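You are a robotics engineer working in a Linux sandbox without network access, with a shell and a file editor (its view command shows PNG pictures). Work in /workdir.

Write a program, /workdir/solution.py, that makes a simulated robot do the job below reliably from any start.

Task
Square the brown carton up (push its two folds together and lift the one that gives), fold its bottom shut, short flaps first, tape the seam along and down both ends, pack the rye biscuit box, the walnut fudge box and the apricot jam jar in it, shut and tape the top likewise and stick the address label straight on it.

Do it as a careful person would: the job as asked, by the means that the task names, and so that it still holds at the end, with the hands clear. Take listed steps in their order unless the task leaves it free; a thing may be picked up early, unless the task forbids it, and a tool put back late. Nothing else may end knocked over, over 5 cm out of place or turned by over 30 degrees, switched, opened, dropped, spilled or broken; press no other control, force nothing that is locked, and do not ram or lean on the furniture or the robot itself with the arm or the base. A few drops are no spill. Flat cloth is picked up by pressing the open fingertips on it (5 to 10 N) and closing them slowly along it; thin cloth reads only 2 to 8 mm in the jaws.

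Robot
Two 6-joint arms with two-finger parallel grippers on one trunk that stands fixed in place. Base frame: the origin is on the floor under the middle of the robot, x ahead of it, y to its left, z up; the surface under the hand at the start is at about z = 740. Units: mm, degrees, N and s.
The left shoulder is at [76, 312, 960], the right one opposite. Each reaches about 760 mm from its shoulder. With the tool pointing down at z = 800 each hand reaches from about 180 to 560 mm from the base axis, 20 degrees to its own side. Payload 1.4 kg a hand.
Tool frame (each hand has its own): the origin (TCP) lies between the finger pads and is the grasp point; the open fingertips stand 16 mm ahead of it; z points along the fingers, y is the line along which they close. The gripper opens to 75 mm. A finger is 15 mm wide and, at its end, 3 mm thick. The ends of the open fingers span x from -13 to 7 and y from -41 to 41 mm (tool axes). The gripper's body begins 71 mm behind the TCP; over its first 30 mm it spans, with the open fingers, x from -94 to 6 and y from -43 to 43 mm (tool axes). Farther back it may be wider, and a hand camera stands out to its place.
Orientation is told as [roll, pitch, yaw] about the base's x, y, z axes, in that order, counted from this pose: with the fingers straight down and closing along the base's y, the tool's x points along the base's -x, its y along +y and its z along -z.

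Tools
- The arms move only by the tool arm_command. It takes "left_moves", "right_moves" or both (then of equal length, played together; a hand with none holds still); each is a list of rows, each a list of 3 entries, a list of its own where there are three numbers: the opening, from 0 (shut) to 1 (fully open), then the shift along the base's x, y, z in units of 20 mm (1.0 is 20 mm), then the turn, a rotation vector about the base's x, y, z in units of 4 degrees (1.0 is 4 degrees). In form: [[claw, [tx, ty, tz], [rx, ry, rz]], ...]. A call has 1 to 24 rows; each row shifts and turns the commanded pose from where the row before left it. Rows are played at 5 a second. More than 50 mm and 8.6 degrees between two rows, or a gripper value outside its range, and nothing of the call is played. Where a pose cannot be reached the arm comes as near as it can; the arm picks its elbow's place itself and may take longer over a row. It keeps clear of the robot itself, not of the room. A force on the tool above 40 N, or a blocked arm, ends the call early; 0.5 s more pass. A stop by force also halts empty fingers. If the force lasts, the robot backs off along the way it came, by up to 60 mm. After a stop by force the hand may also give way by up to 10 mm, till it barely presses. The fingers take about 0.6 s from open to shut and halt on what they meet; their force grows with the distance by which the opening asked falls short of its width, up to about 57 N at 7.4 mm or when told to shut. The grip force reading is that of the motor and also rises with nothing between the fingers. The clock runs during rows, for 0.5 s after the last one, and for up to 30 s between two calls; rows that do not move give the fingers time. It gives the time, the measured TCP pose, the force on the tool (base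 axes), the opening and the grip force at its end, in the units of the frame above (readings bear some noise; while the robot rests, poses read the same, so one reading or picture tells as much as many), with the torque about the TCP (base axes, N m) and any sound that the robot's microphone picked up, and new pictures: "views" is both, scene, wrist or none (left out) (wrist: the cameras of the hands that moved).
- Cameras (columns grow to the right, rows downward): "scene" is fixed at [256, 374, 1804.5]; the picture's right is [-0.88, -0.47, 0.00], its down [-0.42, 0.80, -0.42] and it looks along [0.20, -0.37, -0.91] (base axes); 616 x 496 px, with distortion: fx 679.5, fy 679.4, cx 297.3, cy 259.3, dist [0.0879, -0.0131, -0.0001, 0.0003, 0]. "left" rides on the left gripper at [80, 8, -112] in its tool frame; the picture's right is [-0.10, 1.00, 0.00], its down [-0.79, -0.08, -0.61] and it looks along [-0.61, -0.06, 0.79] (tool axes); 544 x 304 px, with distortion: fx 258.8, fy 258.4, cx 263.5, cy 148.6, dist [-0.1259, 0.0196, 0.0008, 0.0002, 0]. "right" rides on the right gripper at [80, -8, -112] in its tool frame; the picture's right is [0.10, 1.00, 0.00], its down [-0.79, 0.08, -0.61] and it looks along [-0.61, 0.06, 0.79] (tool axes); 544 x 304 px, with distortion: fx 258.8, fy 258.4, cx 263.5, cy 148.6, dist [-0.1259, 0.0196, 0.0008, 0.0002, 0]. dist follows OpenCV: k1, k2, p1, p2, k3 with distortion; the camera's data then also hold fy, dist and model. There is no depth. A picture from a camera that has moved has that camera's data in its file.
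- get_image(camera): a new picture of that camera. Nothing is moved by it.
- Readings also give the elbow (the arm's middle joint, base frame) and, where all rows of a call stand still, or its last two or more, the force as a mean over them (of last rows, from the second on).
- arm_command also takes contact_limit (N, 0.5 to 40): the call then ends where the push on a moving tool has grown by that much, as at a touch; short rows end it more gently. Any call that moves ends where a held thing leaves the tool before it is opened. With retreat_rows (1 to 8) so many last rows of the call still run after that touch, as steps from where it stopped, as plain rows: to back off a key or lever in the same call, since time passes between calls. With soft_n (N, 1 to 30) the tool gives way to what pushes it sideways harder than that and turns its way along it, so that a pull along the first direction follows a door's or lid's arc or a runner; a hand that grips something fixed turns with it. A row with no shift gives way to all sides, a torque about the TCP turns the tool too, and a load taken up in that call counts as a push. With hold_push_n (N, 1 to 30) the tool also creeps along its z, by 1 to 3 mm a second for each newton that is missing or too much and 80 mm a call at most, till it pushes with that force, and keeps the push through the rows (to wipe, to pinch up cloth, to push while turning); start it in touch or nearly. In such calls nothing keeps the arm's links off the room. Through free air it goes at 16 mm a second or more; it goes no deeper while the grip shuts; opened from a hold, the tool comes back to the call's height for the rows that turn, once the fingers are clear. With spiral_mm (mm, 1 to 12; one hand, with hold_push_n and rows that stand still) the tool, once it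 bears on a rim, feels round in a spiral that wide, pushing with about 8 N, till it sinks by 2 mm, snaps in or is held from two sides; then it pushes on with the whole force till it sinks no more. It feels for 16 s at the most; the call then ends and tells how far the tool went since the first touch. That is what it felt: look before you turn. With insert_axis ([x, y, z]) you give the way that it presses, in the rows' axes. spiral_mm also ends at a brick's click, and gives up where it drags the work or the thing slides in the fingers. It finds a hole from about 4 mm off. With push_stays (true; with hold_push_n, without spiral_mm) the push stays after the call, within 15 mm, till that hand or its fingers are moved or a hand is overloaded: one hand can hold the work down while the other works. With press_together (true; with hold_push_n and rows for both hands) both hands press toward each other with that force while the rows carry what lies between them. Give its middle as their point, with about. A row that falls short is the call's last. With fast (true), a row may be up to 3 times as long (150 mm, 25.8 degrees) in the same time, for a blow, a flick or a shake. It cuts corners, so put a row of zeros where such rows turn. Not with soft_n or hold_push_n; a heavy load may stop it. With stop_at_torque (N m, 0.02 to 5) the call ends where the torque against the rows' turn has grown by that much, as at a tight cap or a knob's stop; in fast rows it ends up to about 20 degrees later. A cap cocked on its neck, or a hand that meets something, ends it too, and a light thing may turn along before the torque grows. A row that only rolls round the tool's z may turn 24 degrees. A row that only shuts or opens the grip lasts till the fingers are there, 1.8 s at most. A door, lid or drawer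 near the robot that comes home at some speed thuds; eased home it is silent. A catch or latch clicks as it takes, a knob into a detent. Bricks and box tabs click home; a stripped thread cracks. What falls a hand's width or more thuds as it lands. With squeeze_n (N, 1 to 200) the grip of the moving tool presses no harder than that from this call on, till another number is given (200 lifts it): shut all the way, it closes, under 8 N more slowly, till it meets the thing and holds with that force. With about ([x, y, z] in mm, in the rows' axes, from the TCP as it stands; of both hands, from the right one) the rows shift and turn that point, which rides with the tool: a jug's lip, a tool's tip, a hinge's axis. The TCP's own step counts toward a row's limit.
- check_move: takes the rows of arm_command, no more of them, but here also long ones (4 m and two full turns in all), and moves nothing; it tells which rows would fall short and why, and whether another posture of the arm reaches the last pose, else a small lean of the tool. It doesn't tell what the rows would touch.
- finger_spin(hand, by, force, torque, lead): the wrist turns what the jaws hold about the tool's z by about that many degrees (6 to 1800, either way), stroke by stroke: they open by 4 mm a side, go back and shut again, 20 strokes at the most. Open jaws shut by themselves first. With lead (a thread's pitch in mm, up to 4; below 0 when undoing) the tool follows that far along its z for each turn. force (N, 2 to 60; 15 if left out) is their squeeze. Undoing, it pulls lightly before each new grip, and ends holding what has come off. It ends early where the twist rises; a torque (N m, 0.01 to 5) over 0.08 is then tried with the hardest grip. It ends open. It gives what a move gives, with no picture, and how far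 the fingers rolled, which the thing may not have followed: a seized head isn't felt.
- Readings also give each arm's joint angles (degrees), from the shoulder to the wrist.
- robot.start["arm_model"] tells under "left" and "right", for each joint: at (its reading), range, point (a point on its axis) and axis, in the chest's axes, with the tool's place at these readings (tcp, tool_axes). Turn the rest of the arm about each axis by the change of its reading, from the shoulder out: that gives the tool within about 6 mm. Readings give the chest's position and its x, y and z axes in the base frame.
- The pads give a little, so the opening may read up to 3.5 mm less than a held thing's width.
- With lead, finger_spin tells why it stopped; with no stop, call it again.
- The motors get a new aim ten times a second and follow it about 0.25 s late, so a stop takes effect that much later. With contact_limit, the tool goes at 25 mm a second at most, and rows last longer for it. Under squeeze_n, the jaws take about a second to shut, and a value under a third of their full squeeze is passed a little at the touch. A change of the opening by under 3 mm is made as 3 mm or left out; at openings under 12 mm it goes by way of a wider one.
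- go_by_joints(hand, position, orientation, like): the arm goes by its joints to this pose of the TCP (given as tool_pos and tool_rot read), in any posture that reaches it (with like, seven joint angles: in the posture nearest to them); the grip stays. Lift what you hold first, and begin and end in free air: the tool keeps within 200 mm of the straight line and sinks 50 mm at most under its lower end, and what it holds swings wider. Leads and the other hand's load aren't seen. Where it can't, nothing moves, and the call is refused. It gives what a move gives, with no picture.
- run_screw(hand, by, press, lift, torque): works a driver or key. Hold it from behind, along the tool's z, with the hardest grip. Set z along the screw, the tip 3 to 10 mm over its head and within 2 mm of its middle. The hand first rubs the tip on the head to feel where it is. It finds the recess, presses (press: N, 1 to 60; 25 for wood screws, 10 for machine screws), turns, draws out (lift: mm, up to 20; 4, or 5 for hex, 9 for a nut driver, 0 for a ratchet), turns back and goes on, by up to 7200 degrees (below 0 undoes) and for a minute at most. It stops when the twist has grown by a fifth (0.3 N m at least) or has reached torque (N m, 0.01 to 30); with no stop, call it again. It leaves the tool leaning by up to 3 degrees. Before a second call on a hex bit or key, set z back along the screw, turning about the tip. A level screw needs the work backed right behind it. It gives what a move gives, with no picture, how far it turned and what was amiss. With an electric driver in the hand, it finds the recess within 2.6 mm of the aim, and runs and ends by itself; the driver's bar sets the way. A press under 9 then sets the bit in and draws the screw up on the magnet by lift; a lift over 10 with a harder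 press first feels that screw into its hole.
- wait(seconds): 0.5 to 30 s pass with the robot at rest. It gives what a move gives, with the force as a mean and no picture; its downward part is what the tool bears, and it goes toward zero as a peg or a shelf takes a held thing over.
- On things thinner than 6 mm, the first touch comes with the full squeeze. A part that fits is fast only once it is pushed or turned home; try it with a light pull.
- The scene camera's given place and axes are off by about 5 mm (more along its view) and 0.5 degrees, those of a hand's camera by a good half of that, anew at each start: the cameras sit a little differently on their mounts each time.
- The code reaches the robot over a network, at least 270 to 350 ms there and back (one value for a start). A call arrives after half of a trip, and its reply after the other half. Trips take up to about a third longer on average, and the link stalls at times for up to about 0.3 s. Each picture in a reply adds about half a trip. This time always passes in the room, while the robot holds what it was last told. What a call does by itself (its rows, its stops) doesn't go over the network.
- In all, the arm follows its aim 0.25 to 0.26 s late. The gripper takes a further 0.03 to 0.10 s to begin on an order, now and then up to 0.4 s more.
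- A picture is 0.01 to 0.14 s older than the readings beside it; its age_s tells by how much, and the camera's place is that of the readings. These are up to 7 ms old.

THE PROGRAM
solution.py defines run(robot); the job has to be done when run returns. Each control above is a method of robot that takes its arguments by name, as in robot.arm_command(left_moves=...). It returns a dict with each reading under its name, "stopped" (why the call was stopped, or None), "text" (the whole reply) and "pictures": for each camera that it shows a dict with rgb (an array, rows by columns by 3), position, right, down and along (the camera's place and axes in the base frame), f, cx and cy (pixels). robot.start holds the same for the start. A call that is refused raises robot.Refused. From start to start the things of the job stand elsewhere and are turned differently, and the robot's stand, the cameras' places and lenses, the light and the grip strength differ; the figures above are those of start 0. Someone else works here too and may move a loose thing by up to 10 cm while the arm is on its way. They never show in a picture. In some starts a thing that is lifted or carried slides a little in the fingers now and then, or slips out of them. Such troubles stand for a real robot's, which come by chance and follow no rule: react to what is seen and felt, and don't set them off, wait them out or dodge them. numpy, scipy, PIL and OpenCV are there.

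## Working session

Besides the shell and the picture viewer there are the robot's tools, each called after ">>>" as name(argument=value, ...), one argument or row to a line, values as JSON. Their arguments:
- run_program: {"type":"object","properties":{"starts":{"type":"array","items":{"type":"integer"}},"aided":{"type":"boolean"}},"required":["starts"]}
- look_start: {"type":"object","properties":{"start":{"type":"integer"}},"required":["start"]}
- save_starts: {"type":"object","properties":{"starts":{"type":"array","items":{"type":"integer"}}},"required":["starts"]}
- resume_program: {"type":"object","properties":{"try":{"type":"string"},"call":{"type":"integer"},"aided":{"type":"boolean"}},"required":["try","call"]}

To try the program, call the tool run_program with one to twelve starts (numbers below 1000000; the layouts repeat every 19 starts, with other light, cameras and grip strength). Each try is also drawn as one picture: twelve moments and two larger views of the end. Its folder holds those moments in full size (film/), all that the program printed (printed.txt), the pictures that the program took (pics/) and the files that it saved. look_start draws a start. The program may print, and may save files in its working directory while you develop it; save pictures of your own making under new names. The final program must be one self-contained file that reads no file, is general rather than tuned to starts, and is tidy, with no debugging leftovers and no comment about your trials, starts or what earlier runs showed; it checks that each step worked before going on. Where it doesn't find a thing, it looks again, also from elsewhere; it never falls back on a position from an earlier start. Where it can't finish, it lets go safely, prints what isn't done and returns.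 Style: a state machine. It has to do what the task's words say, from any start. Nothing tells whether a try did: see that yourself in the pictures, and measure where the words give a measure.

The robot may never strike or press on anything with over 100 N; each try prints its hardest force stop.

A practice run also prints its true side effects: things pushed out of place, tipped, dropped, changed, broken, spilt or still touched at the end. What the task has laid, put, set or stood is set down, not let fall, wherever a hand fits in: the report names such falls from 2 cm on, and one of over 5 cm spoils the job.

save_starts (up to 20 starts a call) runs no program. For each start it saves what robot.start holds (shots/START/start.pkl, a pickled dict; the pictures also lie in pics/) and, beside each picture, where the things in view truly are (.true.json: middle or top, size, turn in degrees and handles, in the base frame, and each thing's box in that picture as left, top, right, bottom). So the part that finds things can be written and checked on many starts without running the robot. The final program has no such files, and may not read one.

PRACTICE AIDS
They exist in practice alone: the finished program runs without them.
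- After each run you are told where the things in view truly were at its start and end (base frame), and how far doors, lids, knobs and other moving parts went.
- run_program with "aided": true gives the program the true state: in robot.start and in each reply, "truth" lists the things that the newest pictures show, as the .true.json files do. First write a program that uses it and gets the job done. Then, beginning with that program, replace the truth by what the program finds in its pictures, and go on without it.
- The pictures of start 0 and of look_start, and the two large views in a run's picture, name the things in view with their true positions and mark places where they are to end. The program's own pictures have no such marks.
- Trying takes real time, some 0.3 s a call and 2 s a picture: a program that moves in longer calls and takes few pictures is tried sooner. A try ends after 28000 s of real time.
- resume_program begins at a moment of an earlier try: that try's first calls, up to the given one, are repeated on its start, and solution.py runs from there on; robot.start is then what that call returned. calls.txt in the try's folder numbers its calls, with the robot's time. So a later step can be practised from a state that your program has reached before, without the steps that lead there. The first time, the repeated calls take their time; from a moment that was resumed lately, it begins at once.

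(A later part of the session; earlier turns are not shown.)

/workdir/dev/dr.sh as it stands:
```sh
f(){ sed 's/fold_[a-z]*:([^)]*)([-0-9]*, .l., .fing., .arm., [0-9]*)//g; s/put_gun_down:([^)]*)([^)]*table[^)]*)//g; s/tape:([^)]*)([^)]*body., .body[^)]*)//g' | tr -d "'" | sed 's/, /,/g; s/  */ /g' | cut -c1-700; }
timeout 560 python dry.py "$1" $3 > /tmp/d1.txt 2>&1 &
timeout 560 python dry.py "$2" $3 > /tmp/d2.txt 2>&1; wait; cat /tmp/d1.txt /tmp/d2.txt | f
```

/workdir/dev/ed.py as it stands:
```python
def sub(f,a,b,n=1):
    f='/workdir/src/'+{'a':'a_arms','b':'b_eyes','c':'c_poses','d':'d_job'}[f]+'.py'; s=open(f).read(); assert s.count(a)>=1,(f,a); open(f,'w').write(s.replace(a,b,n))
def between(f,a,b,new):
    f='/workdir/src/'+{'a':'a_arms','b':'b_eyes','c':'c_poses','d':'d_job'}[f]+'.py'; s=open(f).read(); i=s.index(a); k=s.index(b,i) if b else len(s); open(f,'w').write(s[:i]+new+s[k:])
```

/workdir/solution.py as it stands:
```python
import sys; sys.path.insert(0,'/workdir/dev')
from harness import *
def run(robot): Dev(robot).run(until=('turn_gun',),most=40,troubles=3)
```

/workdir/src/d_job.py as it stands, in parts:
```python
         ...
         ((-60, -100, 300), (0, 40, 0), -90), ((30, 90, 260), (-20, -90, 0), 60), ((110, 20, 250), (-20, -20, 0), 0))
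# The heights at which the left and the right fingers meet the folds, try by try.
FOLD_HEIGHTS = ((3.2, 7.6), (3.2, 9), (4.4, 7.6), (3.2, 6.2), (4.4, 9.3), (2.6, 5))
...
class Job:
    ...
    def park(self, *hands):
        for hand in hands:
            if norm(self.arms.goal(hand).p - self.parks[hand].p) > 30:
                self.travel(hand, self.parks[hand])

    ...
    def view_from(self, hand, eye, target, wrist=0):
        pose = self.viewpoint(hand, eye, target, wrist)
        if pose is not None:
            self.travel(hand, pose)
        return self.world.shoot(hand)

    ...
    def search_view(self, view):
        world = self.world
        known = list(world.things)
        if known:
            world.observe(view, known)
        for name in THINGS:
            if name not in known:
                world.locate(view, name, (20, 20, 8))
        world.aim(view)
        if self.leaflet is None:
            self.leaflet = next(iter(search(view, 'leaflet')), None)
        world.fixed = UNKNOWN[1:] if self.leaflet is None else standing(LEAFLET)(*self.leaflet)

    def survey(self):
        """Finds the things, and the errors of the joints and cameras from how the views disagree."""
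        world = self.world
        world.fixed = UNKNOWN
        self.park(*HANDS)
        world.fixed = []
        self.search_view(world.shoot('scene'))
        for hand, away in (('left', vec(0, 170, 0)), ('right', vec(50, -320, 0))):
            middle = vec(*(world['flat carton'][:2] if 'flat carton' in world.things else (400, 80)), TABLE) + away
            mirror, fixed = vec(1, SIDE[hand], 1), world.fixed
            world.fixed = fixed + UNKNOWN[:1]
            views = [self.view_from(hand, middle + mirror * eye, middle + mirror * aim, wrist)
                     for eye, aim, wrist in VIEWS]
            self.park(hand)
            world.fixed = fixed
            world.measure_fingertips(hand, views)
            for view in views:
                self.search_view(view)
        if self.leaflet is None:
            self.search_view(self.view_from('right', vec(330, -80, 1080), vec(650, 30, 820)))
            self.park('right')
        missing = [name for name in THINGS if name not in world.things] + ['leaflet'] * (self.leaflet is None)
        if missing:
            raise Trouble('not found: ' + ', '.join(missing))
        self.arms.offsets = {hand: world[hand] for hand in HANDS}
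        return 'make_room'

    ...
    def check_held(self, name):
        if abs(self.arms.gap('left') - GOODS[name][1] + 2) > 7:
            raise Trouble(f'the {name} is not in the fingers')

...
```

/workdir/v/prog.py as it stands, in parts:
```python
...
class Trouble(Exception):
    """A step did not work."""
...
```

```bash
cd /workdir; cat src/b_eyes.py
```

```text
# ---------------------------------------------------------------- the cameras

# How much a pixel looks like each stuff, from its lightness, red over blue and purple over green,
# all as logarithms and counted from the table's.
STUFFS = {
    'card': lambda l, r, p: (ramp(r, .14, .28) * ramp(r, 1.25, 1) * ramp(p, -.42, -.26) * ramp(p, .45, .25)
                             * ramp(l, -2.4, -1.9)),
    'blue': lambda l, r, p: ramp(r, -.13, -.3) * ramp(l, -1.9, -1.5),
    'yellow': lambda l, r, p: ramp(r, .3, .55) * ramp(p, -.2, -.36),
    'gold': lambda l, r, p: ramp(r, .12, .3) * ramp(p, .1, -.05),
    'roll': lambda l, r, p: ramp(r, .45, .7) * ramp(p, .55, .3),
    'red': lambda l, r, p: ramp(r, .25, .45) * ramp(p, .25, .45),
    'dark': lambda l, r, p: ramp(l, -.35, -.6) * ramp(r, .12, 0),
    'white': lambda l, r, p: ramp(l, -.35, 0) * ramp(r, .22, .1),
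}
EDGES = [(k, np.roll([0, i, j], k)) for k in range(3) for i in (1, -1) for j in (1, -1)]
FINGERTIPS = np.array([[7, 38.8, 16], [7, -38.8, 16]])
PLAN_STEP, PLAN_CORNER, PLAN_SHAPE = 4, vec(100, -760), (200, 380)


class View:
    """A picture, its camera, and the arms' readings when it was taken.

    tints collects the table's colour in that camera's pictures.
    """

    def __init__(self, camera, picture, readings, tints, load=0):
        self.camera, self.readings = camera, readings
        self.play = (.5, .02) if camera == 'scene' else vec(.8, .25) * max(1, load / 3.5 - 1)
        self.told = Pose(vec(*picture['position']), np.column_stack([picture[k] for k in ('right', 'down', 'along')]))
        self.eye, self.R = self.told[:2]
        self.K = np.array([[picture['f'], 0, picture['cx']],
                           [0, picture.get('fy', picture['f']), picture['cy']], [0, 0, 1.]])
        self.dist = vec(*picture.get('dist', [0] * 5))
        self.rgb = np.asarray(picture['rgb'])
        self.hands, self.hidden, self.maps = readings, [], {}
        self.smooth = cv2.GaussianBlur(self.rgb.astype(np.float32), (0, 0), .8) + 6
        red, green, blue = np.moveaxis(np.log(self.smooth), -1, 0)
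        colour = np.stack([np.log(self.smooth.mean(2)), red - blue, red + blue - 2 * green], -1)
        tints.append(self.table_colour(colour))
        usual = np.median(tints, 0)
        self.colour = (colour - usual - X * np.clip(tints[-1][0] - usual[0], -.25, .25)).astype(np.float32)

    def table_colour(self, colour):
        grid = np.mgrid[200:700:8, -600:600:8].reshape(2, -1).T
        uv = self.project(np.column_stack([grid, np.full(len(grid), TABLE)]))
        uv = uv[self.inside(uv)].astype(int)
        seen = colour[uv[:, 1], uv[:, 0]] if len(uv) > 300 else colour.reshape(-1, 3)
        light = seen[seen[:, 0] > np.percentile(seen[:, 0], 90) - .6]
        if (light[:, 0] < 5.52).mean() > .1:
            light = light[light[:, 0] < 5.52]
        return np.median(light[light[:, 1] < np.percentile(light[:, 1], 12) + .2], 0)

    def inside(self, uv, border=1):
        return ((uv > border) & (uv < vec(*self.rgb.shape[1::-1]) - 1 - border)).all(-1)

    def project(self, points):
        local = (points - self.eye) @ self.R
        x, y = np.moveaxis(local[..., :2] / np.maximum(local[..., 2:], 1e-3), -1, 0)
        k1, k2, p1, p2, k3 = self.dist
        r = np.minimum(x * x + y * y, 3)
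        bent = np.stack([x * k + 2 * p1 * x * y + p2 * (r + 2 * x * x),
                         y * k + 2 * p2 * x * y + p1 * (r + 2 * y * y)], -1)
        return np.where((r < 3)[..., None], bent * np.diag(self.K)[:2] + self.K[:2, 2], -1e4)

    def rays(self, uv):
        flat = cv2.undistortPointsIter(uv.reshape(-1, 1, 2), self.K, self.dist, None, None, (3, 20, 1e-7))
        rays = np.column_stack([flat.reshape(-1, 2), np.ones(len(flat))]) @ self.R.T
        return rays / norm(rays)[:, None]

    def like(self, stuff):
        if stuff not in self.maps:
            self.maps[stuff] = STUFFS[stuff](*np.moveaxis(self.colour, -1, 0)).astype(np.float32)
        return self.maps[stuff]

    @staticmethod
    def sample(image, uv):
        uv = uv.astype(np.float32)
        return cv2.remap(image, uv[..., 0], uv[..., 1], cv2.INTER_LINEAR, borderMode=cv2.BORDER_REPLICATE)

    def share(self, stuff, points):
        """How much the picture looks like that stuff at the points, as a mean over each row of them."""
        return self.sample(self.like(stuff), self.project(points)).mean(-1)

    def uncovered(self, blocks):
        """1 where the picture shows none of the blocks."""
        mask = np.ones(self.rgb.shape[:2], np.uint8)
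        signs = np.array([(i, j, k) for i in (1, -1) for j in (1, -1) for k in (1, -1)])
        for b in blocks:
            local = (b.mid + (signs * b.half) @ b.axes.T - self.eye) @ self.R
            if local[:, 2].max() > 15:
                uv = local[:, :2] / np.maximum(local[:, 2:], 15) * np.diag(self.K)[:2] + self.K[:2, 2]
                cv2.fillConvexPoly(mask, cv2.convexHull(uv.astype(np.int32)), 0)
        return mask.astype(np.float32)

    def plan(self, image, height, covers=()):
        """The image as seen from straight above at that height, and where it is valid."""
        grid = np.moveaxis(np.indices(PLAN_SHAPE), 0, -1) * PLAN_STEP + PLAN_CORNER
        uv = self.project(np.dstack([grid, np.full(PLAN_SHAPE, height)]))
        valid = self.inside(uv) * self.sample(self.uncovered(self.hidden + list(covers)), uv)
        return self.sample(image, uv), valid.astype(np.float32)

    def cast(self, rays, blocks):
        """The first block that each ray meets (-1 for none), how far off it is and its normal there."""
        mid, axes, half = stacked(blocks)
        origin = np.einsum('bi,bij->bj', self.eye - mid, axes)
        way = (rays @ axes.transpose(1, 0, 2).reshape(3, -1)).reshape(len(rays), -1, 3)
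        way = np.where(np.abs(way) < 1e-9, 1e-9, way)
        near, far = -origin / way - half / np.abs(way), -origin / way + half / np.abs(way)
        depth = near.max(2)
        depth = np.where((depth < far.min(2)) & (depth > 0), depth, 1e9)
        first, each = depth.argmin(1), np.arange(len(rays))
        normal = axes[first, :, near[each, first].argmax(1)]
        return np.where(depth[each, first] < 1e9, first, -1), depth[each, first], normal

    def outline(self, blocks):
        """Samples on the edges that show: their block, place on it, outward normal and the stuff behind."""
        samples = []
        for i, b in enumerate(blocks):
            scale = self.K[0, 0] / max(norm(b.mid - self.eye), 60)
            for k, middle in EDGES if b.stuff in STUFFS else ():
                count = min(int(2 * b.half[k] * scale / 7 + .5), 24)
                samples += [(i, k, *(middle + np.eye(3)[k] * ((2 * j + 1) / count - 1))) for j in range(count)]
        samples = np.array(samples).reshape(-1, 5)
        owner, along, place = samples[:, 0].astype(int), samples[:, 1].astype(int), samples[:, 2:]
        points = points_on(blocks, owner, place)
        uv, depth = self.project(points), norm(points - self.eye)
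        tangent = self.project(points + stacked(blocks)[1][owner, :, along]) - uv
        keep = self.inside(uv, 3) & (norm(tangent) * depth / self.K[0, 0] > .3)
        owner, place, uv, depth, tangent = (a[keep] for a in (owner, place, uv, depth, tangent))
        if not len(owner):
            return owner, place, uv, owner
        normal = tangent[:, ::-1] * (1, -1) / norm(tangent)[:, None]
        everything = blocks + self.hidden
        (a, depth_a, face_a), (b, depth_b, face_b) = (
            self.cast(self.rays(uv + s * .25 * normal), everything) for s in (-1, 1))
        flip = depth_b < depth_a
        normal[flip] *= -1
        a, b = np.where(flip, b, a), np.where(flip, a, b)
        stuffs = np.array([each.stuff for each in everything] + [''])
        mine = ((a == owner) | (b == owner)) & (np.abs(np.minimum(depth_a, depth_b) - depth) < 4)
        shows = (np.abs(depth_a - depth_b) > 3) | (np.abs((face_a * face_b).sum(1)) < .8) | (stuffs[a] != stuffs[b])
        keep = mine & shows & (stuffs[a] == stuffs[owner])
        return owner[keep], place[keep], normal[keep], stuffs[b][keep]

    def evidence(self, uv, normal, inner, outer, reach):
        """For each sample and half pixel along its normal: how much an edge of its kind shows there."""
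        steps = np.arange(-reach - 3, reach + 3.1, .5)[None, :, None]
        tangent = normal[:, ::-1] * (1, -1)
        lines = [uv[:, None] + steps * normal[:, None] + k * tangent[:, None] for k in (-2, 0, 2)]

        def read(image):
            return sum(self.sample(image, line) for line in lines) / 3

        rgb = read(self.smooth)
        change = rgb[:, 8:-4] - rgb[:, 4:-8]
        red, green, blue = np.moveaxis(2 * change / (rgb[:, 8:-4] + rgb[:, 4:-8]), -1, 0)
        slope = np.sqrt((red + green + blue) ** 2 / 9 + 1.5 * (red - blue) ** 2 + .7 * (red + blue - 2 * green) ** 2)
        steep = norm(change)
        peak = ramp(steep / (cv2.dilate(steep, np.ones((1, 7), np.uint8)) + 1e-6), .75, 1)
        edge = peak * slope ** 2 / (slope ** 2 + .11 ** 2)
        for stuff in set(inner):
            like = read(self.like(stuff))
            within, beyond = np.maximum(like[:, 1:-11], like[:, 3:-9]), like[:, 12:]
            fits = np.where((outer == stuff)[:, None], .6 * np.maximum(beyond, .4), 1 - .8 * beyond)
            edge = np.where((inner == stuff)[:, None], edge * within * fits, edge)
        return edge * self.inside(lines[1][:, 6:-6], 2)


def points_on(blocks, owner, place):
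    mid, axes, half = stacked(blocks)
    return mid[owner] + np.einsum('nij,nj->ni', axes[owner], place * half[owner])


def fit_edges(view, model, mean, cov, random):
    """Fits the edges of model(x) to the picture, from many starts and from coarse to fine.

    Gives x, its covariance, and for each edge sample its block and whether it was found.
    """
    root, size = np.linalg.cholesky(cov), len(mean)
    best = np.zeros(size)
    for stage in range(3):
        x = mean + root @ best
        blocks = model(x)
        owner, place, normal, outer = view.outline(blocks)
        if not len(owner):
            return mean, cov, owner, owner > 0
        uv = view.project(points_on(blocks, owner, place))
        nudged = [view.project(points_on(model(x + .01 * column), owner, place)) for column in root.T]
        slopes = np.clip(np.column_stack([((near - uv) * normal).sum(1) * 100 for near in nudged]), -99, 99)
        spread = np.percentile(norm(slopes), 80)
        reach = int(np.clip(spread * .6 / stage, 5, 14) if stage else np.clip(2.5 * spread, 6, 60))
        edge = view.evidence(uv, normal, np.array([b.stuff for b in blocks])[owner], outer, reach)
        steps, each = np.arange(-reach, reach + .1, .5), np.arange(len(owner))
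        tries = best + np.vstack([np.zeros(size), random.normal(size=(40, size)) * (.2 / stage if stage else 1)])

        def under(table, shifts):
            column = np.clip(np.rint((shifts + reach) * 2).astype(int), 0, len(steps) - 1)
            return table[each, column] * (np.abs(shifts) <= reach)

        for blur in [s for s in (9, 6, 4, 4, 2.5, 2.5, 1.6, 1.6, 1, 1, 1) if s <= reach / 2.5]:
            mass, moment = (gaussian_filter1d(e, 2 * blur, mode='constant') * blur * 2.1 for e in (edge, edge * steps))
            shifts = (tries - best) @ slopes.T
            near = under(mass, shifts)
            weight = near / (near + .3) / (2.5 * max(blur / 2, 1)) ** 2
            information = (slopes.T * weight[:, None]) @ slopes + np.eye(size)
            pull = (weight * (under(moment / (mass + 1e-6), shifts) - shifts)) @ slopes - tries
            tries = tries + np.linalg.solve(information, pull[..., None])[..., 0]
        near = under(mass, (tries - best) @ slopes.T)
        winner = np.argmax(np.log(np.minimum(near, 1) + .3).sum(1) / 3 - (tries ** 2).sum(1) / 2)
        best = tries[winner]
    return mean + root @ best, root @ np.linalg.inv(information[winner]) @ root.T, owner, near[winner] > .3


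def looking(hand, eye, target, roll):
    """The tool pose that puts the hand's camera at eye and shows the target just past the fingertips."""
    side = SIDE[hand]
    camera = frame(vec(-.43, -.04 * side, .93), x=vec(-.1 * side, 1, 0))
    along = unit(target - eye)
    R = rot(along, roll) @ frame(along, x=np.cross(along, Z + .01 * X)) @ camera.T
    return Pose(eye - R @ vec(80, 8 * side, -112), R)


# ---------------------------------------------------------------- what is in the room

LONG, WIDE, FLAP = 101., 77., 75.  # from the carton's middle to its hinges; the flaps' length
RIM = {'bottom': 922., 'top': 848.}  # height of the long hinges with that end up
GOODS = {'rye biscuit box': (115, 55, 40), 'walnut fudge box': (105, 52, 36), 'apricot jam jar': (54, 54, 50)}
RYE, FUDGE, JAR = GOODS
COLOURS = {RYE: 'blue', FUDGE: 'yellow', JAR: 'yellow'}
ROLLER = vec(141.5, -50.5, 0)  # from the middle of the gun
HANDLE = vec(-175, 33.5, -5)  # where the hand holds the gun, from the roller
GUN = drum((38, 8, 2), 54, 49, 'roll') + [block((-83, -17, 0), (138, 21, 28), 'red')]
LABEL = vec(0, -30, 75)  # from the foot of the feeder
LEAFLET = [block((0, 76, 128), (450, 40, 305), 'white', rot(X, -27)), block((0, 115, 30), (430, 160, 60), 'white')]


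def standing(blocks):
    return lambda x, y, yaw: moved(blocks, vec(x, y, TABLE), rot(Z, yaw))


def carton(skew, upper, lower):
    """Walls and flaps about the carton's middle, in the axes: near end, left side, up.

    The flaps come in the order near, far, left, right; None leaves them out.
    """
    across = vec(sin(skew), cos(skew), 0)
    blocks = []
    walls = ((X * LONG, across * WIDE, 4), (-X * LONG, across * WIDE, 4),
             (across * WIDE, X * LONG, 0), (-across * WIDE, X * LONG, 0))
    for i, (mid, half, lower_by) in enumerate(walls):
        out = np.cross(unit(half), Z)
        out *= np.sign(out @ mid)
        height = 53 - lower_by
        blocks.append(sheet(mid - half - Z * height, 2 * half, Z * 2 * height))
        for up, angles in ((Z, upper), (-Z, lower)):
            if angles is not None:
                along = half - unit(half) * 2
                blocks.append(sheet(mid - along + up * height, 2 * along,
                                    FLAP * (up * cos(angles[i]) - out * sin(angles[i]))))
    return blocks


def flat_carton():
    blocks = []
    for mid, height, tilt, length, width in ((0, 1.8, 0, 202, 106), (175, 4.3, 2, 152, 98),
                                             (-24.5, 8, 2, 152, 98), (149, 10.8, 0, 202, 106)):
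        for size in ((length, width, 3.5), (length - 6, width + 2 * FLAP + 1.5, 3.5)):
            blocks.append(block((mid, 0, height), size, 'card', rot(Y, -tilt)))
    return blocks


def seam_axes(seam):
    return np.column_stack([heading(seam), heading(seam - 90), Z])


def lying_carton(x, y, yaw, angle, flap):
    axes = np.column_stack([heading(yaw + 180), Z, heading(yaw - 90)])
    middle = vec(x, y, TABLE + 1) + axes @ vec(-cos(angle), sin(angle), 0) * WIDE
    return moved(carton(angle - 90, (0, 0, flap, 0), (0, 0, 0, 0)), middle, axes)


def upright_carton(end):
    legs = (0, 0, 0, 0) if end == 'bottom' else None
    return lambda x, y, seam, skew, *flaps: moved(
        carton(skew, flaps, legs), vec(x, y, RIM[end] - 53), seam_axes(seam))


MODELS = {
    'flat carton': standing(flat_carton()),
    'lying carton': lying_carton,
    'bottom': upright_carton('bottom'),
    'top': upright_carton('top'),
    RYE: standing([block((0, 0, 19.7), (113.5, 53.5, 39.4), 'blue')]),
    FUDGE: standing([block((0, 0, 17.7), (103.5, 50.5, 35.4), 'yellow')]),
    JAR: standing(drum((0, 0, 44.5), 25.5, 10, 'gold') + drum((0, 0, 19), 24.5, 38, 'other')),
    'feeder': standing([block((0, 4, 37), (119, 109, 74), 'dark'), block(LABEL, (70, 105, .4), 'white')]),
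    'label': lambda x, y, z, azimuth, dip: [block(vec(x, y, z) - heading(azimuth, dip) * 52.5, (70, .4, 105), 'white',
                                                  frame(heading(azimuth, dip), x=heading(azimuth - 90)))],
    'gun': standing(moved(GUN, Z * 29, np.eye(3))),
}
# For the search from above: the least score, the turns to try, and patches
# (stuff, height, middle, size, weight of the rim round it).
PATTERNS = {
    'flat carton': (.5, range(-140, -39, 5), [('card', 10, (75, 0), (350, 256), 1)]),
    'leaflet': (.52, range(-126, -53, 3), [('card', 42, (102, 21), (88, 58), 1), ('card', 46, (-98, 24), (84, 58), 1),
                                           ('card', 130, (-45, 66), (80, 56), .5)]),
    'feeder': (.38, range(-140, -39, 10), [('dark', 65, (0, 4), (120, 110), .5), ('white', 75, (0, -20), (64, 80), 1)]),
    'gun': (.38, range(-60, 91, 6), [('roll', 45, (38, 8), (96, 96), .5), ('red', 56, (38, 8), (52, 52), .5),
                                     ('red', 35, (-83, -17), (139, 24), .5)]),
    RYE: (.36, range(-180, 0, 10), [('blue', 30, (30, 0), (58, 60), .3), ('blue', 30, (-30, 0), (58, 60), .3),
                                    ('white', 40, (0, 0), (90, 36), .3)]),
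    FUDGE: (.3, range(-180, 0, 10), [('yellow', 28, (27, 0), (54, 57), .3), ('yellow', 28, (-27, 0), (54, 57), .3),
                                     ('white', 36, (0, 0), (82, 34), .3)]),
    JAR: (.45, [0], [('gold', 48, (0, 0), (46, 46), 1.5), ('yellow', 48, (0, 0), (42, 42), 1.5)]),
}



def search(view, name, covers=()):
    """The places at which the picture looks most like that thing, best first."""
    least, yaws, patches = PATTERNS[name]
    plans = [view.plan(view.like(stuff), TABLE + height, covers) for stuff, height, *_ in patches]
    half = int(max(norm(np.abs(mid) + vec(*size) / 2) for *_, mid, size, _ in patches) / PLAN_STEP) + 8
    grid = np.moveaxis(np.mgrid[-half:half + 1, -half:half + 1], 0, -1) * PLAN_STEP
    scores = []
    for yaw in yaws:
        score = 1
        for (like, valid), (*_, mid, size, rim_weight) in zip(plans, patches):
            out = (np.abs(grid @ rot(Z, yaw)[:2, :2] - mid) - vec(*size) / 2).max(-1)
            within, rim = out < 0, (out > 5) & (out < 20)
            kernel = within / within.sum() - rim_weight * rim / rim.sum()
            match = cv2.filter2D(like * valid, -1, kernel.astype(np.float32), borderType=cv2.BORDER_CONSTANT)
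            score = score * np.maximum(match, 0) ** (1 / len(patches))
        scores.append(score)
    best, which = np.max(scores, 0), np.argmax(scores, 0)
    places = []
    for _ in range(3):
        i, j = np.unravel_index(best.argmax(), best.shape)
        if best[i, j] > least:
            places.append(vec(*(PLAN_CORNER + vec(i, j) * PLAN_STEP), yaws[which[i, j]]))
        cv2.circle(best, (int(j), int(i)), 14, 0, -1)
    return places


def search_outline(view, model, state, covers):
    """The state, shifted and turned to where the model's outline covers the most card."""
    height = np.mean([b.mid[2] for b in model(*state)])
    like, valid = view.plan(view.like('card'), height, covers)
    here = np.rint((state[:2] - PLAN_CORNER) / PLAN_STEP).astype(int)
    best = (0, state)
    for by in range(-32, 33, 8):
        turned = state + by * np.eye(len(state))[2]
        within = 1 - view.plan(view.uncovered(model(*turned)), height)[0]
        within = cv2.getRectSubPix(within, (161, 161), (float(here[1]), float(here[0])))
        kernel = within - .5 * cv2.dilate(within, np.ones((11, 11)))
        match = cv2.filter2D((2 * like - 1) * valid, -1, kernel, borderType=cv2.BORDER_CONSTANT)
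        match = cv2.getRectSubPix(match, (65, 65), (float(here[1]), float(here[0]))) * (1 - abs(by) / 800)
        if match.max() > best[0]:
            turned[:2] += (vec(*np.unravel_index(match.argmax(), match.shape)) - 32) * PLAN_STEP
            best = (match.max(), turned)
    return best[1]


class World:
    """One Gaussian belief about the errors of the cameras and joints and about where the things are."""

    def __init__(self, arms):
        self.arms = arms
        self.random = np.random.default_rng(0)
        self.mean, self.cov, self.slots = np.zeros(0), np.zeros((0, 0)), {}
        self.things, self.fixed = [], []
        self.tints = {camera: [] for camera in ('scene', *HANDS)}
        self.put('scene', np.zeros(6), (5, 5, 8, .5, .5, .5))
        for hand in HANDS:
            self.put(hand, (0, .6, -.7, 1.2, 0, 0), (1, .35, .5, 1, 1.6, 3.5))
            self.put(hand + ' camera', np.zeros(6), (2.5, 2.5, 4, .3, .3, .3))

    def __getitem__(self, name):
        return self.mean[self.slots[name]]

    def spread(self, name):
        return np.sqrt(np.diag(self.cov)[self.slots[name]])

    def put(self, name, value, spread):
        if name not in self.slots:
            self.slots[name] = np.arange(len(value)) + len(self.mean)
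            self.mean, self.cov = np.pad(self.mean, (0, len(value))), np.pad(self.cov, (0, len(value)))
        slot = self.slots[name]
        self.mean[slot] = value
        self.cov[slot, :] = self.cov[:, slot] = 0
        self.cov[slot, slot] = np.square(spread)
        if name in MODELS and name not in self.things:
            self.things.append(name)

    def loosen(self, name, spread):
        slot = self.slots[name]
        self.cov[slot, slot] += np.square(spread)

    def belief(self):
        return self.mean.copy(), self.cov.copy()

    def believe(self, belief):
        size = len(belief[0])
        self.mean[:size], self.cov[:size, :size] = belief
        self.cov[:size, size:] = self.cov[size:, :size] = 0

    def forget(self, *names):
        self.things = [name for name in self.things if name not in names]

    @contextmanager
    def without(self, *names):
        things = self.things
        self.forget(*names)
        yield
        self.things = things

    def blocks(self, *but):
        return self.fixed + [b for name in self.things if name not in but for b in MODELS[name](*self[name])]

    def shoot(self, camera):
        picture = self.arms.robot.get_image(camera=camera)['pictures'][camera]
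        load = norm(self.arms.force(camera)) if camera in HANDS else 0
        return View(camera, picture, {hand: self.arms.reading(hand) for hand in HANDS}, self.tints[camera], load)

    def aim(self, view):
        """Sets the view's camera right; gives how its shift and turn depend on the belief."""
        camera, slopes = view.camera, np.zeros((6, len(self.mean)))
        view.hands = {hand: offset_pose(hand, reading, self[hand])._replace(grip=reading.grip)
                      for hand, reading in view.readings.items()}
        view.hidden = [b for hand in HANDS if hand != camera for b in arm_blocks(hand, view.hands[hand], 14)]
        view.eye, view.R = view.told[:2]
        mount = camera
        if camera in HANDS:
            mount, read, true = camera + ' camera', view.readings[camera], view.hands[camera]
            change = true.R @ read.R.T
            view.eye, view.R = true.p + change @ (view.eye - read.p), change @ view.R
            view.hidden += arm_blocks(camera, true, 6)[:11]
            points, axes = (part[0] for part in chain(camera, solve(camera, true.p, true.R)[0])[2:])
            slopes[:, self.slots[camera]] = np.vstack([np.radians(np.cross(axes, view.eye - points)).T, axes.T])
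        slopes[:, self.slots[mount]] = np.kron(np.eye(2), view.R)
        view.eye, view.R = view.eye + view.R @ self[mount][:3], view.R @ turn(self[mount][3:])
        return slopes

    def update(self, slopes, cov, change, cov_after):
        gain = self.cov @ slopes.T @ np.linalg.inv(cov)
        self.mean = self.mean + gain @ change
        self.cov = self.cov - gain @ (cov - cov_after) @ gain.T

    def observe(self, view, names, trial=False):
        """Refines the belief by the things' edges; gives for each how many were found, and of how many."""
        slopes = np.vstack([self.aim(view)] + [np.eye(len(self.mean))[self.slots[name]] for name in names])
        view.hidden += self.blocks(*names)
        mean = np.concatenate([np.zeros(6)] + [self[name] for name in names])
        cov = slopes @ self.cov @ slopes.T + np.diag(np.r_[np.repeat(view.play, 3) ** 2, np.full(len(mean) - 6, 1e-6)])
        cuts = np.cumsum([6] + [len(self.slots[name]) for name in names])

        def parts(x):
            return [MODELS[name](*x[a:b]) for name, a, b in zip(names, cuts, cuts[1:])]

        def seen(x):
            back = turn(-x[3:6])
            return moved(sum(parts(x), []), view.eye - back @ (view.eye + x[:3]), back)

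        x, cov_after, owner, found = fit_edges(view, seen, mean, cov, self.random)
        if not trial:
            self.update(slopes, cov, x - mean, cov_after)
            view.eye, view.R = view.eye + x[:3], turn(x[3:6]) @ view.R
        whose = np.repeat(np.arange(len(names)), [len(part) for part in parts(x)])[owner]
        return {name: (int(found[whose == i].sum()), int((whose == i).sum())) for i, name in enumerate(names)}

    def count_edges(self, name, views):
        return np.sum([self.observe(view, [name], trial=True)[name] for view in views], 0)

    def locate(self, view, name, spread=(10, 10, 6)):
        """Looks for a thing where it was and wherever it seems to be; tells whether it was found."""
        self.aim(view)
        known = name in self.things
        before = self.belief()
        places = [self[name]] if known else []
        if name in PATTERNS:
            places += search(view, name, self.blocks(name))
        else:
            places.append(search_outline(view, MODELS[name], self[name], self.blocks(name)))
        best = (4, None)
        for place in places:
            self.put(name, place, spread)
            found, count = self.observe(view, [name], trial=True)[name]
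            if found > .3 * count and found > best[0] * 1.1:
                best = (found, place)
        if best[1] is not None:
            self.put(name, best[1], spread)
            self.observe(view, [name])
        elif known:
            self.believe(before)
        else:
            self.forget(name)
        return best[1] is not None

    def touch_table(self, hand):
        """Refines the belief by the fact that the hand's lowest fingertip is on the table."""
        reading = self.arms.reading(hand)
        q = solve(hand, reading.p, reading.R)[0] + self[hand]
        p, R, points, axes = (part[0] for part in chain(hand, q))
        tip = p + R @ tip_corner(R, -Z, reading.grip)
        slopes = np.zeros((1, len(self.mean)))
        slopes[0, self.slots[hand]] = np.radians(np.cross(axes, tip - points)[:, 2])
        miss = TABLE - tip[2] - .07 * self.arms.force(hand)[2]
        if abs(miss) < 5:
            self.update(slopes, slopes @ self.cov @ slopes.T + .2, vec(miss), np.zeros((1, 1)))

    def measure_fingertips(self, hand, views):
        """Finds how the camera sits on the hand from where the open fingertips show."""
        view, slot = views[0], self.slots[hand + ' camera']
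        lightest = np.max([v.colour[..., 0] for v in views], 0)
        for tip in FINGERTIPS:
            slopes = self.aim(view)
            slopes[:, self.slots[hand]] = 0
            point = view.hands[hand].p + view.hands[hand].R @ tip
            uv = view.project(point)
            u, v = np.rint(uv).astype(int) - 16
            window = np.exp(lightest[v:v + 32, u:u + 32])
            low, high = np.percentile(window, (3, 70))
            dark = window < (low + high) / 2
            rows = np.nonzero(dark.sum(1) >= 2)[0]
            if high < 1.6 * low or not 0 < rows[0] < 28:
                continue
            shown = vec(u + np.nonzero(dark[rows[0] + 1])[0].mean(), v + rows[0])
            motions = np.vstack([-np.eye(3), -np.radians(np.cross(np.eye(3), point - view.eye))])
            slopes = (view.project(point + motions) - uv).T @ slopes
            cov = slopes @ self.cov @ slopes.T + .7 * np.eye(2)
            self.update(slopes, cov, shown - uv, np.zeros((2, 2)))

    def settle(self):
        """Hands the joints' offsets to the arms, and takes the cameras as known from now on."""
        for name in ['scene', *HANDS, *(hand + ' camera' for hand in HANDS)]:
            self.put(name, self[name], 1e-3)
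        self.arms.offsets = {hand: self[hand] for hand in HANDS}
```

```bash
cd /workdir/runs; grep -E "look (rye|wal|apr)" 131_start61/log.txt | cut -c1-120; echo; grep -E "look (rye|wal|apr)" 131_start63/log.txt | cut -c1-120;echo;  grep -E "look (rye|wal|apr)" 131_start71/log.txt | cut -c1-120; ls 131_start63 | head -20; cat ../dev/vw.py | head -40; grep -n -A14 "^def goods_grip" ../src/c_poses.py
```

```text
 [40] look walnut  NO true(269,373,120) err(19,-3,-1) l8/43 s11/21 s10/21 l8/43 l8/43 s11/21
 [43] look walnut  0.81 true(269,373,120) err(17,-3,-1) l30/36 s9/12
 [46] look walnut  0.67 true(269,373,120) err(18,-2,-1) l30/45 s0/0
 [56] look rye bis 0.86 true(387,397,87) err(18,-7,-1) l55/64 s34/39
 [59] look rye bis 1.00 true(387,397,87) err(21,-5,-1) l33/33 s0/0
 [77] look rye bis 0.67 true(357,474,87) err(18,-8,-1) l5/62 s0/23 s0/23 l5/62 l5/44 s0/18
 [80] look rye bis 0.83 true(357,474,87) err(20,-6,-1) l36/36 s8/17
 [90] look apricot 0.71 true(472,416,-69) err(18,-6,0) l24/34 s0/0
 [93] look apricot 0.84 true(472,416,-69) err(19,-5,0) l44/56 s0/0

 [41] look rye bis 0.76 true(452,360,74) err(1,6,0) l50/64 s0/2
 [44] look rye bis 1.00 true(452,360,74) err(4,7,1) l36/36 s0/0
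 [61] look rye bis 0.89 true(452,418,75) err(1,5,1) l21/64 s4/5 s2/3 l21/64 l59/64 s20/25
 [64] look rye bis 1.00 true(452,418,75) err(4,7,1) l36/36 s0/0

 [42] look walnut  0.45 true(223,294,-80) err(13,2,-1) l26/62 s4/5
 [45] look walnut  0.64 true(223,294,-80) err(9,3,0) l30/45 s0/0
 [63] look walnut  0.44 true(220,294,-81) err(13,1,0) l25/59 s3/5
 [66] look walnut  0.67 true(220,294,-81) err(9,2,0) l30/45 s0/0
 [84] look walnut  0.44 true(219,294,-81) err(13,1,0) l26/62 s3/4
 [87] look walnut  0.64 true(219,294,-81) err(9,2,0) l29/45 s0/0
 [105] look rye bis 0.41 true(333,250,-179) err(8,0,0) l18/44 s0/0 s0/0 l18/44 l18/44 s0/0
 [108] look rye bis 0.96 true(333,250,-179) err(8,-2,0) l46/48 s0/0
 [118] look apricot 0.55 true(456,313,-113) err(9,0,0) l15/33 s0/0
 [121] look apricot NO true(497,234,-105) err(-32,79,0) l0/55 s0/0 s0/0 l0/55 l0/55 s0/0
calls.txt
film
film.png
log.txt
pics
printed.txt
prog.py
solution.py
state_100_253.4_410_-77.pkl
state_111_299.8_206_-31.pkl
state_125_338.3_206_46.pkl
state_130_348.6_389_-127.pkl
state_38_110.0_200_-518.pkl
state_46_126.7_466_-518.pkl
state_50_132.5_463_-518.pkl
state_58_155.3_203_-513.pkl
state_71_195.4_464_-513.pkl
views.pkl
from y1 import *
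import glob
def entries(run):
    """looks of a run with the job as it was at the start of that state"""
    f=f'/workdir/runs/{run}/'; S=sorted((int(os.path.basename(p).split('_')[1]),os.path.getmtime(p),p) for p in glob.glob(f+'state_*.pkl'))
    for e in pickle.load(open(f+'views.pkl','rb')):
        c=[p for n,_,p in S if n<e[0]] or [S[0][2]]
        yield e,c[-1]
def job(p): return pickle.load(open(p,'rb'))['job']
TI={}
def mk(e,run=None): return [View(c,p,{h:Pose(*x) for h,x in r.items()},TI.setdefault((run,c),[])) for c,p,r in e[-1]]
if __name__=='__main__':
    ims=[]
    for a in sys.argv[1:]:
        run,ns=a.split(':'); ns=[int(x) for x in ns.split(',')]; done=set()
        for e,p in entries(run):
            if e[0] in ns and e[0] not in done:
                done.add(e[0]); W=job(p).world
                for v in mk(e,run):
                    if e[1]=='share': W.aim(v); im=v.rgb.copy(); uv=v.project(e[3].reshape(-1,3))
                    else:
                        W.put(e[1],e[4],1); W.aim(v); B=MODELS[e[1]](*e[4]); v.hidden+=[b for b in W.blocks(e[1],*(CARTONS if e[1] in CARTONS else ()))]; own,pl,n,outer=v.outline(B); uv=v.project(points_on(B,own,pl)) if len(own) else []
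                        im=v.rgb.copy()
                        if v.camera=='scene': ims.append(cv2.copyMakeBorder(draw(W,v,[e[1]],w=110,size=304),0,0,120,120,0)); continue
                    for q in uv: cv2.circle(im,tuple(int(x) for x in np.rint(q)),1,(0,255,0),-1)
                    ims.append(im)
    save(ims,2 if len(ims)<5 else 3)
56:def goods_grip(name, place, swing, lean=0, lift=0, grip=1):
57-    """The left hand on one of the goods, swung by so much from its length; leaning off the robot, it takes the middle."""
58-    past, height, dip = (-5, 32, 54) if name == JAR else (GOODS[name][0] / 2 - 15, 28, 80)
59-    azimuth = place[2] + swing
60-    return Pose(vec(*place[:2], TABLE + height + lift) + heading(azimuth) * past * (not lean),
61-                rot(Y, lean) @ frame(heading(azimuth, dip), y=heading(azimuth + 90)), grip)
62-
63-
64-class Sleeve:
65-    """The carton while it lies: u runs from its left fold to the right one, v away from the robot."""
66-
67-    def __init__(self, x, y, yaw, along=0, tilts=((0, 30), (0, 30))):
68-        self.u, self.v = heading(yaw), heading(yaw + 90)
69-        self.origin = vec(x, y, TABLE) + self.v * along
70-        self.upright = rot(Z, yaw + 90) @ DOWN
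```

```bash
cd /workdir/runs/131_start62; ls pics | head -60 | tr '\n' ' '; python - <<'E'
import cv2,glob,numpy as np
f=sorted(glob.glob('pics/*_right.png'))[:6]; s=sorted(glob.glob('pics/*_scene.png'))[0]
ims=[cv2.resize(cv2.imread(x),(408,228)) for x in f]
a=np.vstack([np.hstack(ims[:2]),np.hstack(ims[2:4]),np.hstack(ims[4:6])])
b=cv2.imread(s); b=cv2.copyMakeBorder(b,0,684-496,0,0,0)
cv2.imwrite('/workdir/v/a.png',np.hstack([a,b]))
E
```

```text
000_left.json 000_left.png 000_right.json 000_right.png 000_scene.json 000_scene.png 004_scene.json 004_scene.png 007_left.json 007_left.png 011_left.json 011_left.png 015_left.json 015_left.png 018_left.json 018_left.png 022_left.json 022_left.png 026_left.json 026_left.png 031_right.json 031_right.png 035_right.json 035_right.png 039_right.json 039_right.png 042_right.json 042_right.png 046_right.json 046_right.png 050_right.json 050_right.png 054_scene.json 054_scene.png 055_scene.json 055_scene.png 057_left.json 057_left.png 062_left.json 062_left.png 066_left.json 066_left.png 068_left.json 068_left.png 072_left.json 072_left.png 076_left.json 076_left.png 080_right.json 080_right.png 083_right.json 083_right.png 087_right.json 087_right.png 089_right.json 089_right.png 093_right.json 093_right.png 097_right.json 097_right.png 
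```

View /workdir/v/a.png

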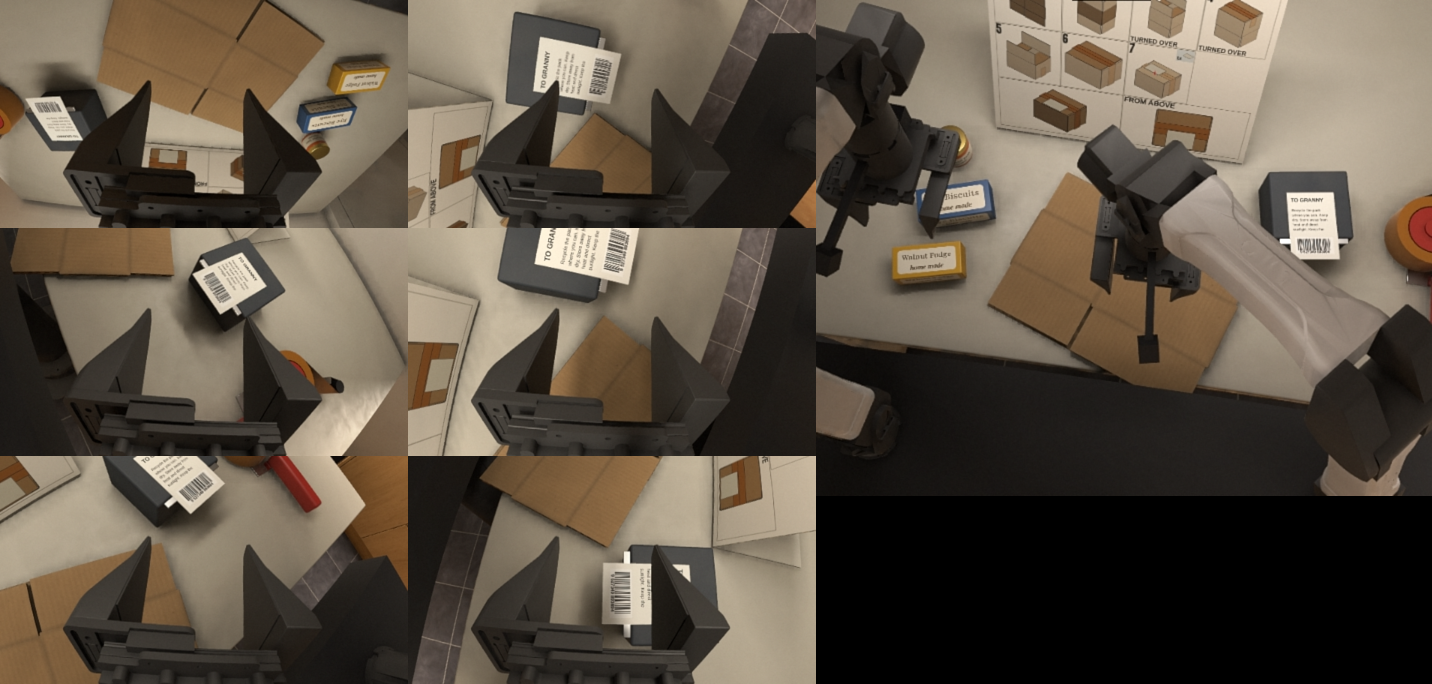

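```bash
cd /workdir/dev; cat > e.py <<'E'
from ed import *
sub('d',"""        if self.leaflet is None:
            self.search_view(self.view_from('right', vec(330, -80, 1080), vec(650, 30, 820)))
            self.park('right')
        missing = [name for name in THINGS if name not in world.things] + ['leaflet'] * (self.leaflet is None)
        if missing:
            raise Trouble('not found: ' + ', '.join(missing))
""","""        for hand in HANDS[::-1]:
            for eye, aim in FURTHER_VIEWS:
                if self.missing():
                    self.search_view(self.view_from(hand, *vec(1, SIDE[hand], 1) * (eye, aim)))
            self.park(hand)
        if self.missing():
            raise Trouble('not found: ' + ', '.join(self.missing()))
""")
sub('d',"""    def survey(self):
""","""    def missing(self):
        return [name for name in THINGS if name not in self.world.things] + ['leaflet'] * (self.leaflet is None)

    def survey(self):
""")
sub('d',"""# The heights at which the left""","""# The same in the base frame, for the left hand, as long as a thing is missing.
FURTHER_VIEWS = (((400, 450, 1060), (430, 460, 740)), ((330, 80, 1080), (650, -30, 820)), ((300, 340, 1050), (320, 360, 740)),
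                 ((470, 330, 1050), (540, 340, 740)), ((370, 530, 1050), (430, 570, 740)))
# The heights at which the left""")
sub('d',"if abs(self.arms.gap('left') - GOODS[name][1] + 2) > 7:","if not -10 < self.arms.gap('left') - GOODS[name][1] < 12:")
E
python e.py; cat stub.py; cp stub.py ../solution.py; timeout 200 bash dr.sh "[5]" "[14]" turn_gun 2>&1 | tail -5 | cut -c1-250
```

```text
import sys; sys.path.insert(0,'/workdir/dev')
from harness import *
def run(robot): Dev(robot,spy=('tape',)).run(most=70,troubles=4)
5 7 [410. 5. 144.] 528 r(416,293,-73)6 a(513,317,-59)0 (34,45,9) r(416,413,-73) a(543,347,-59)
14 7 [416. -10. 144.] 630 w(223,294,-80)6 r(333,250,-179)6 a(456,313,-113)0 make_room:(7,l,4,171)(-5,l,fing,body,71) (49,89,-17) r(393,430,-179) w(253,384,-80) a(516,403,-113)
```

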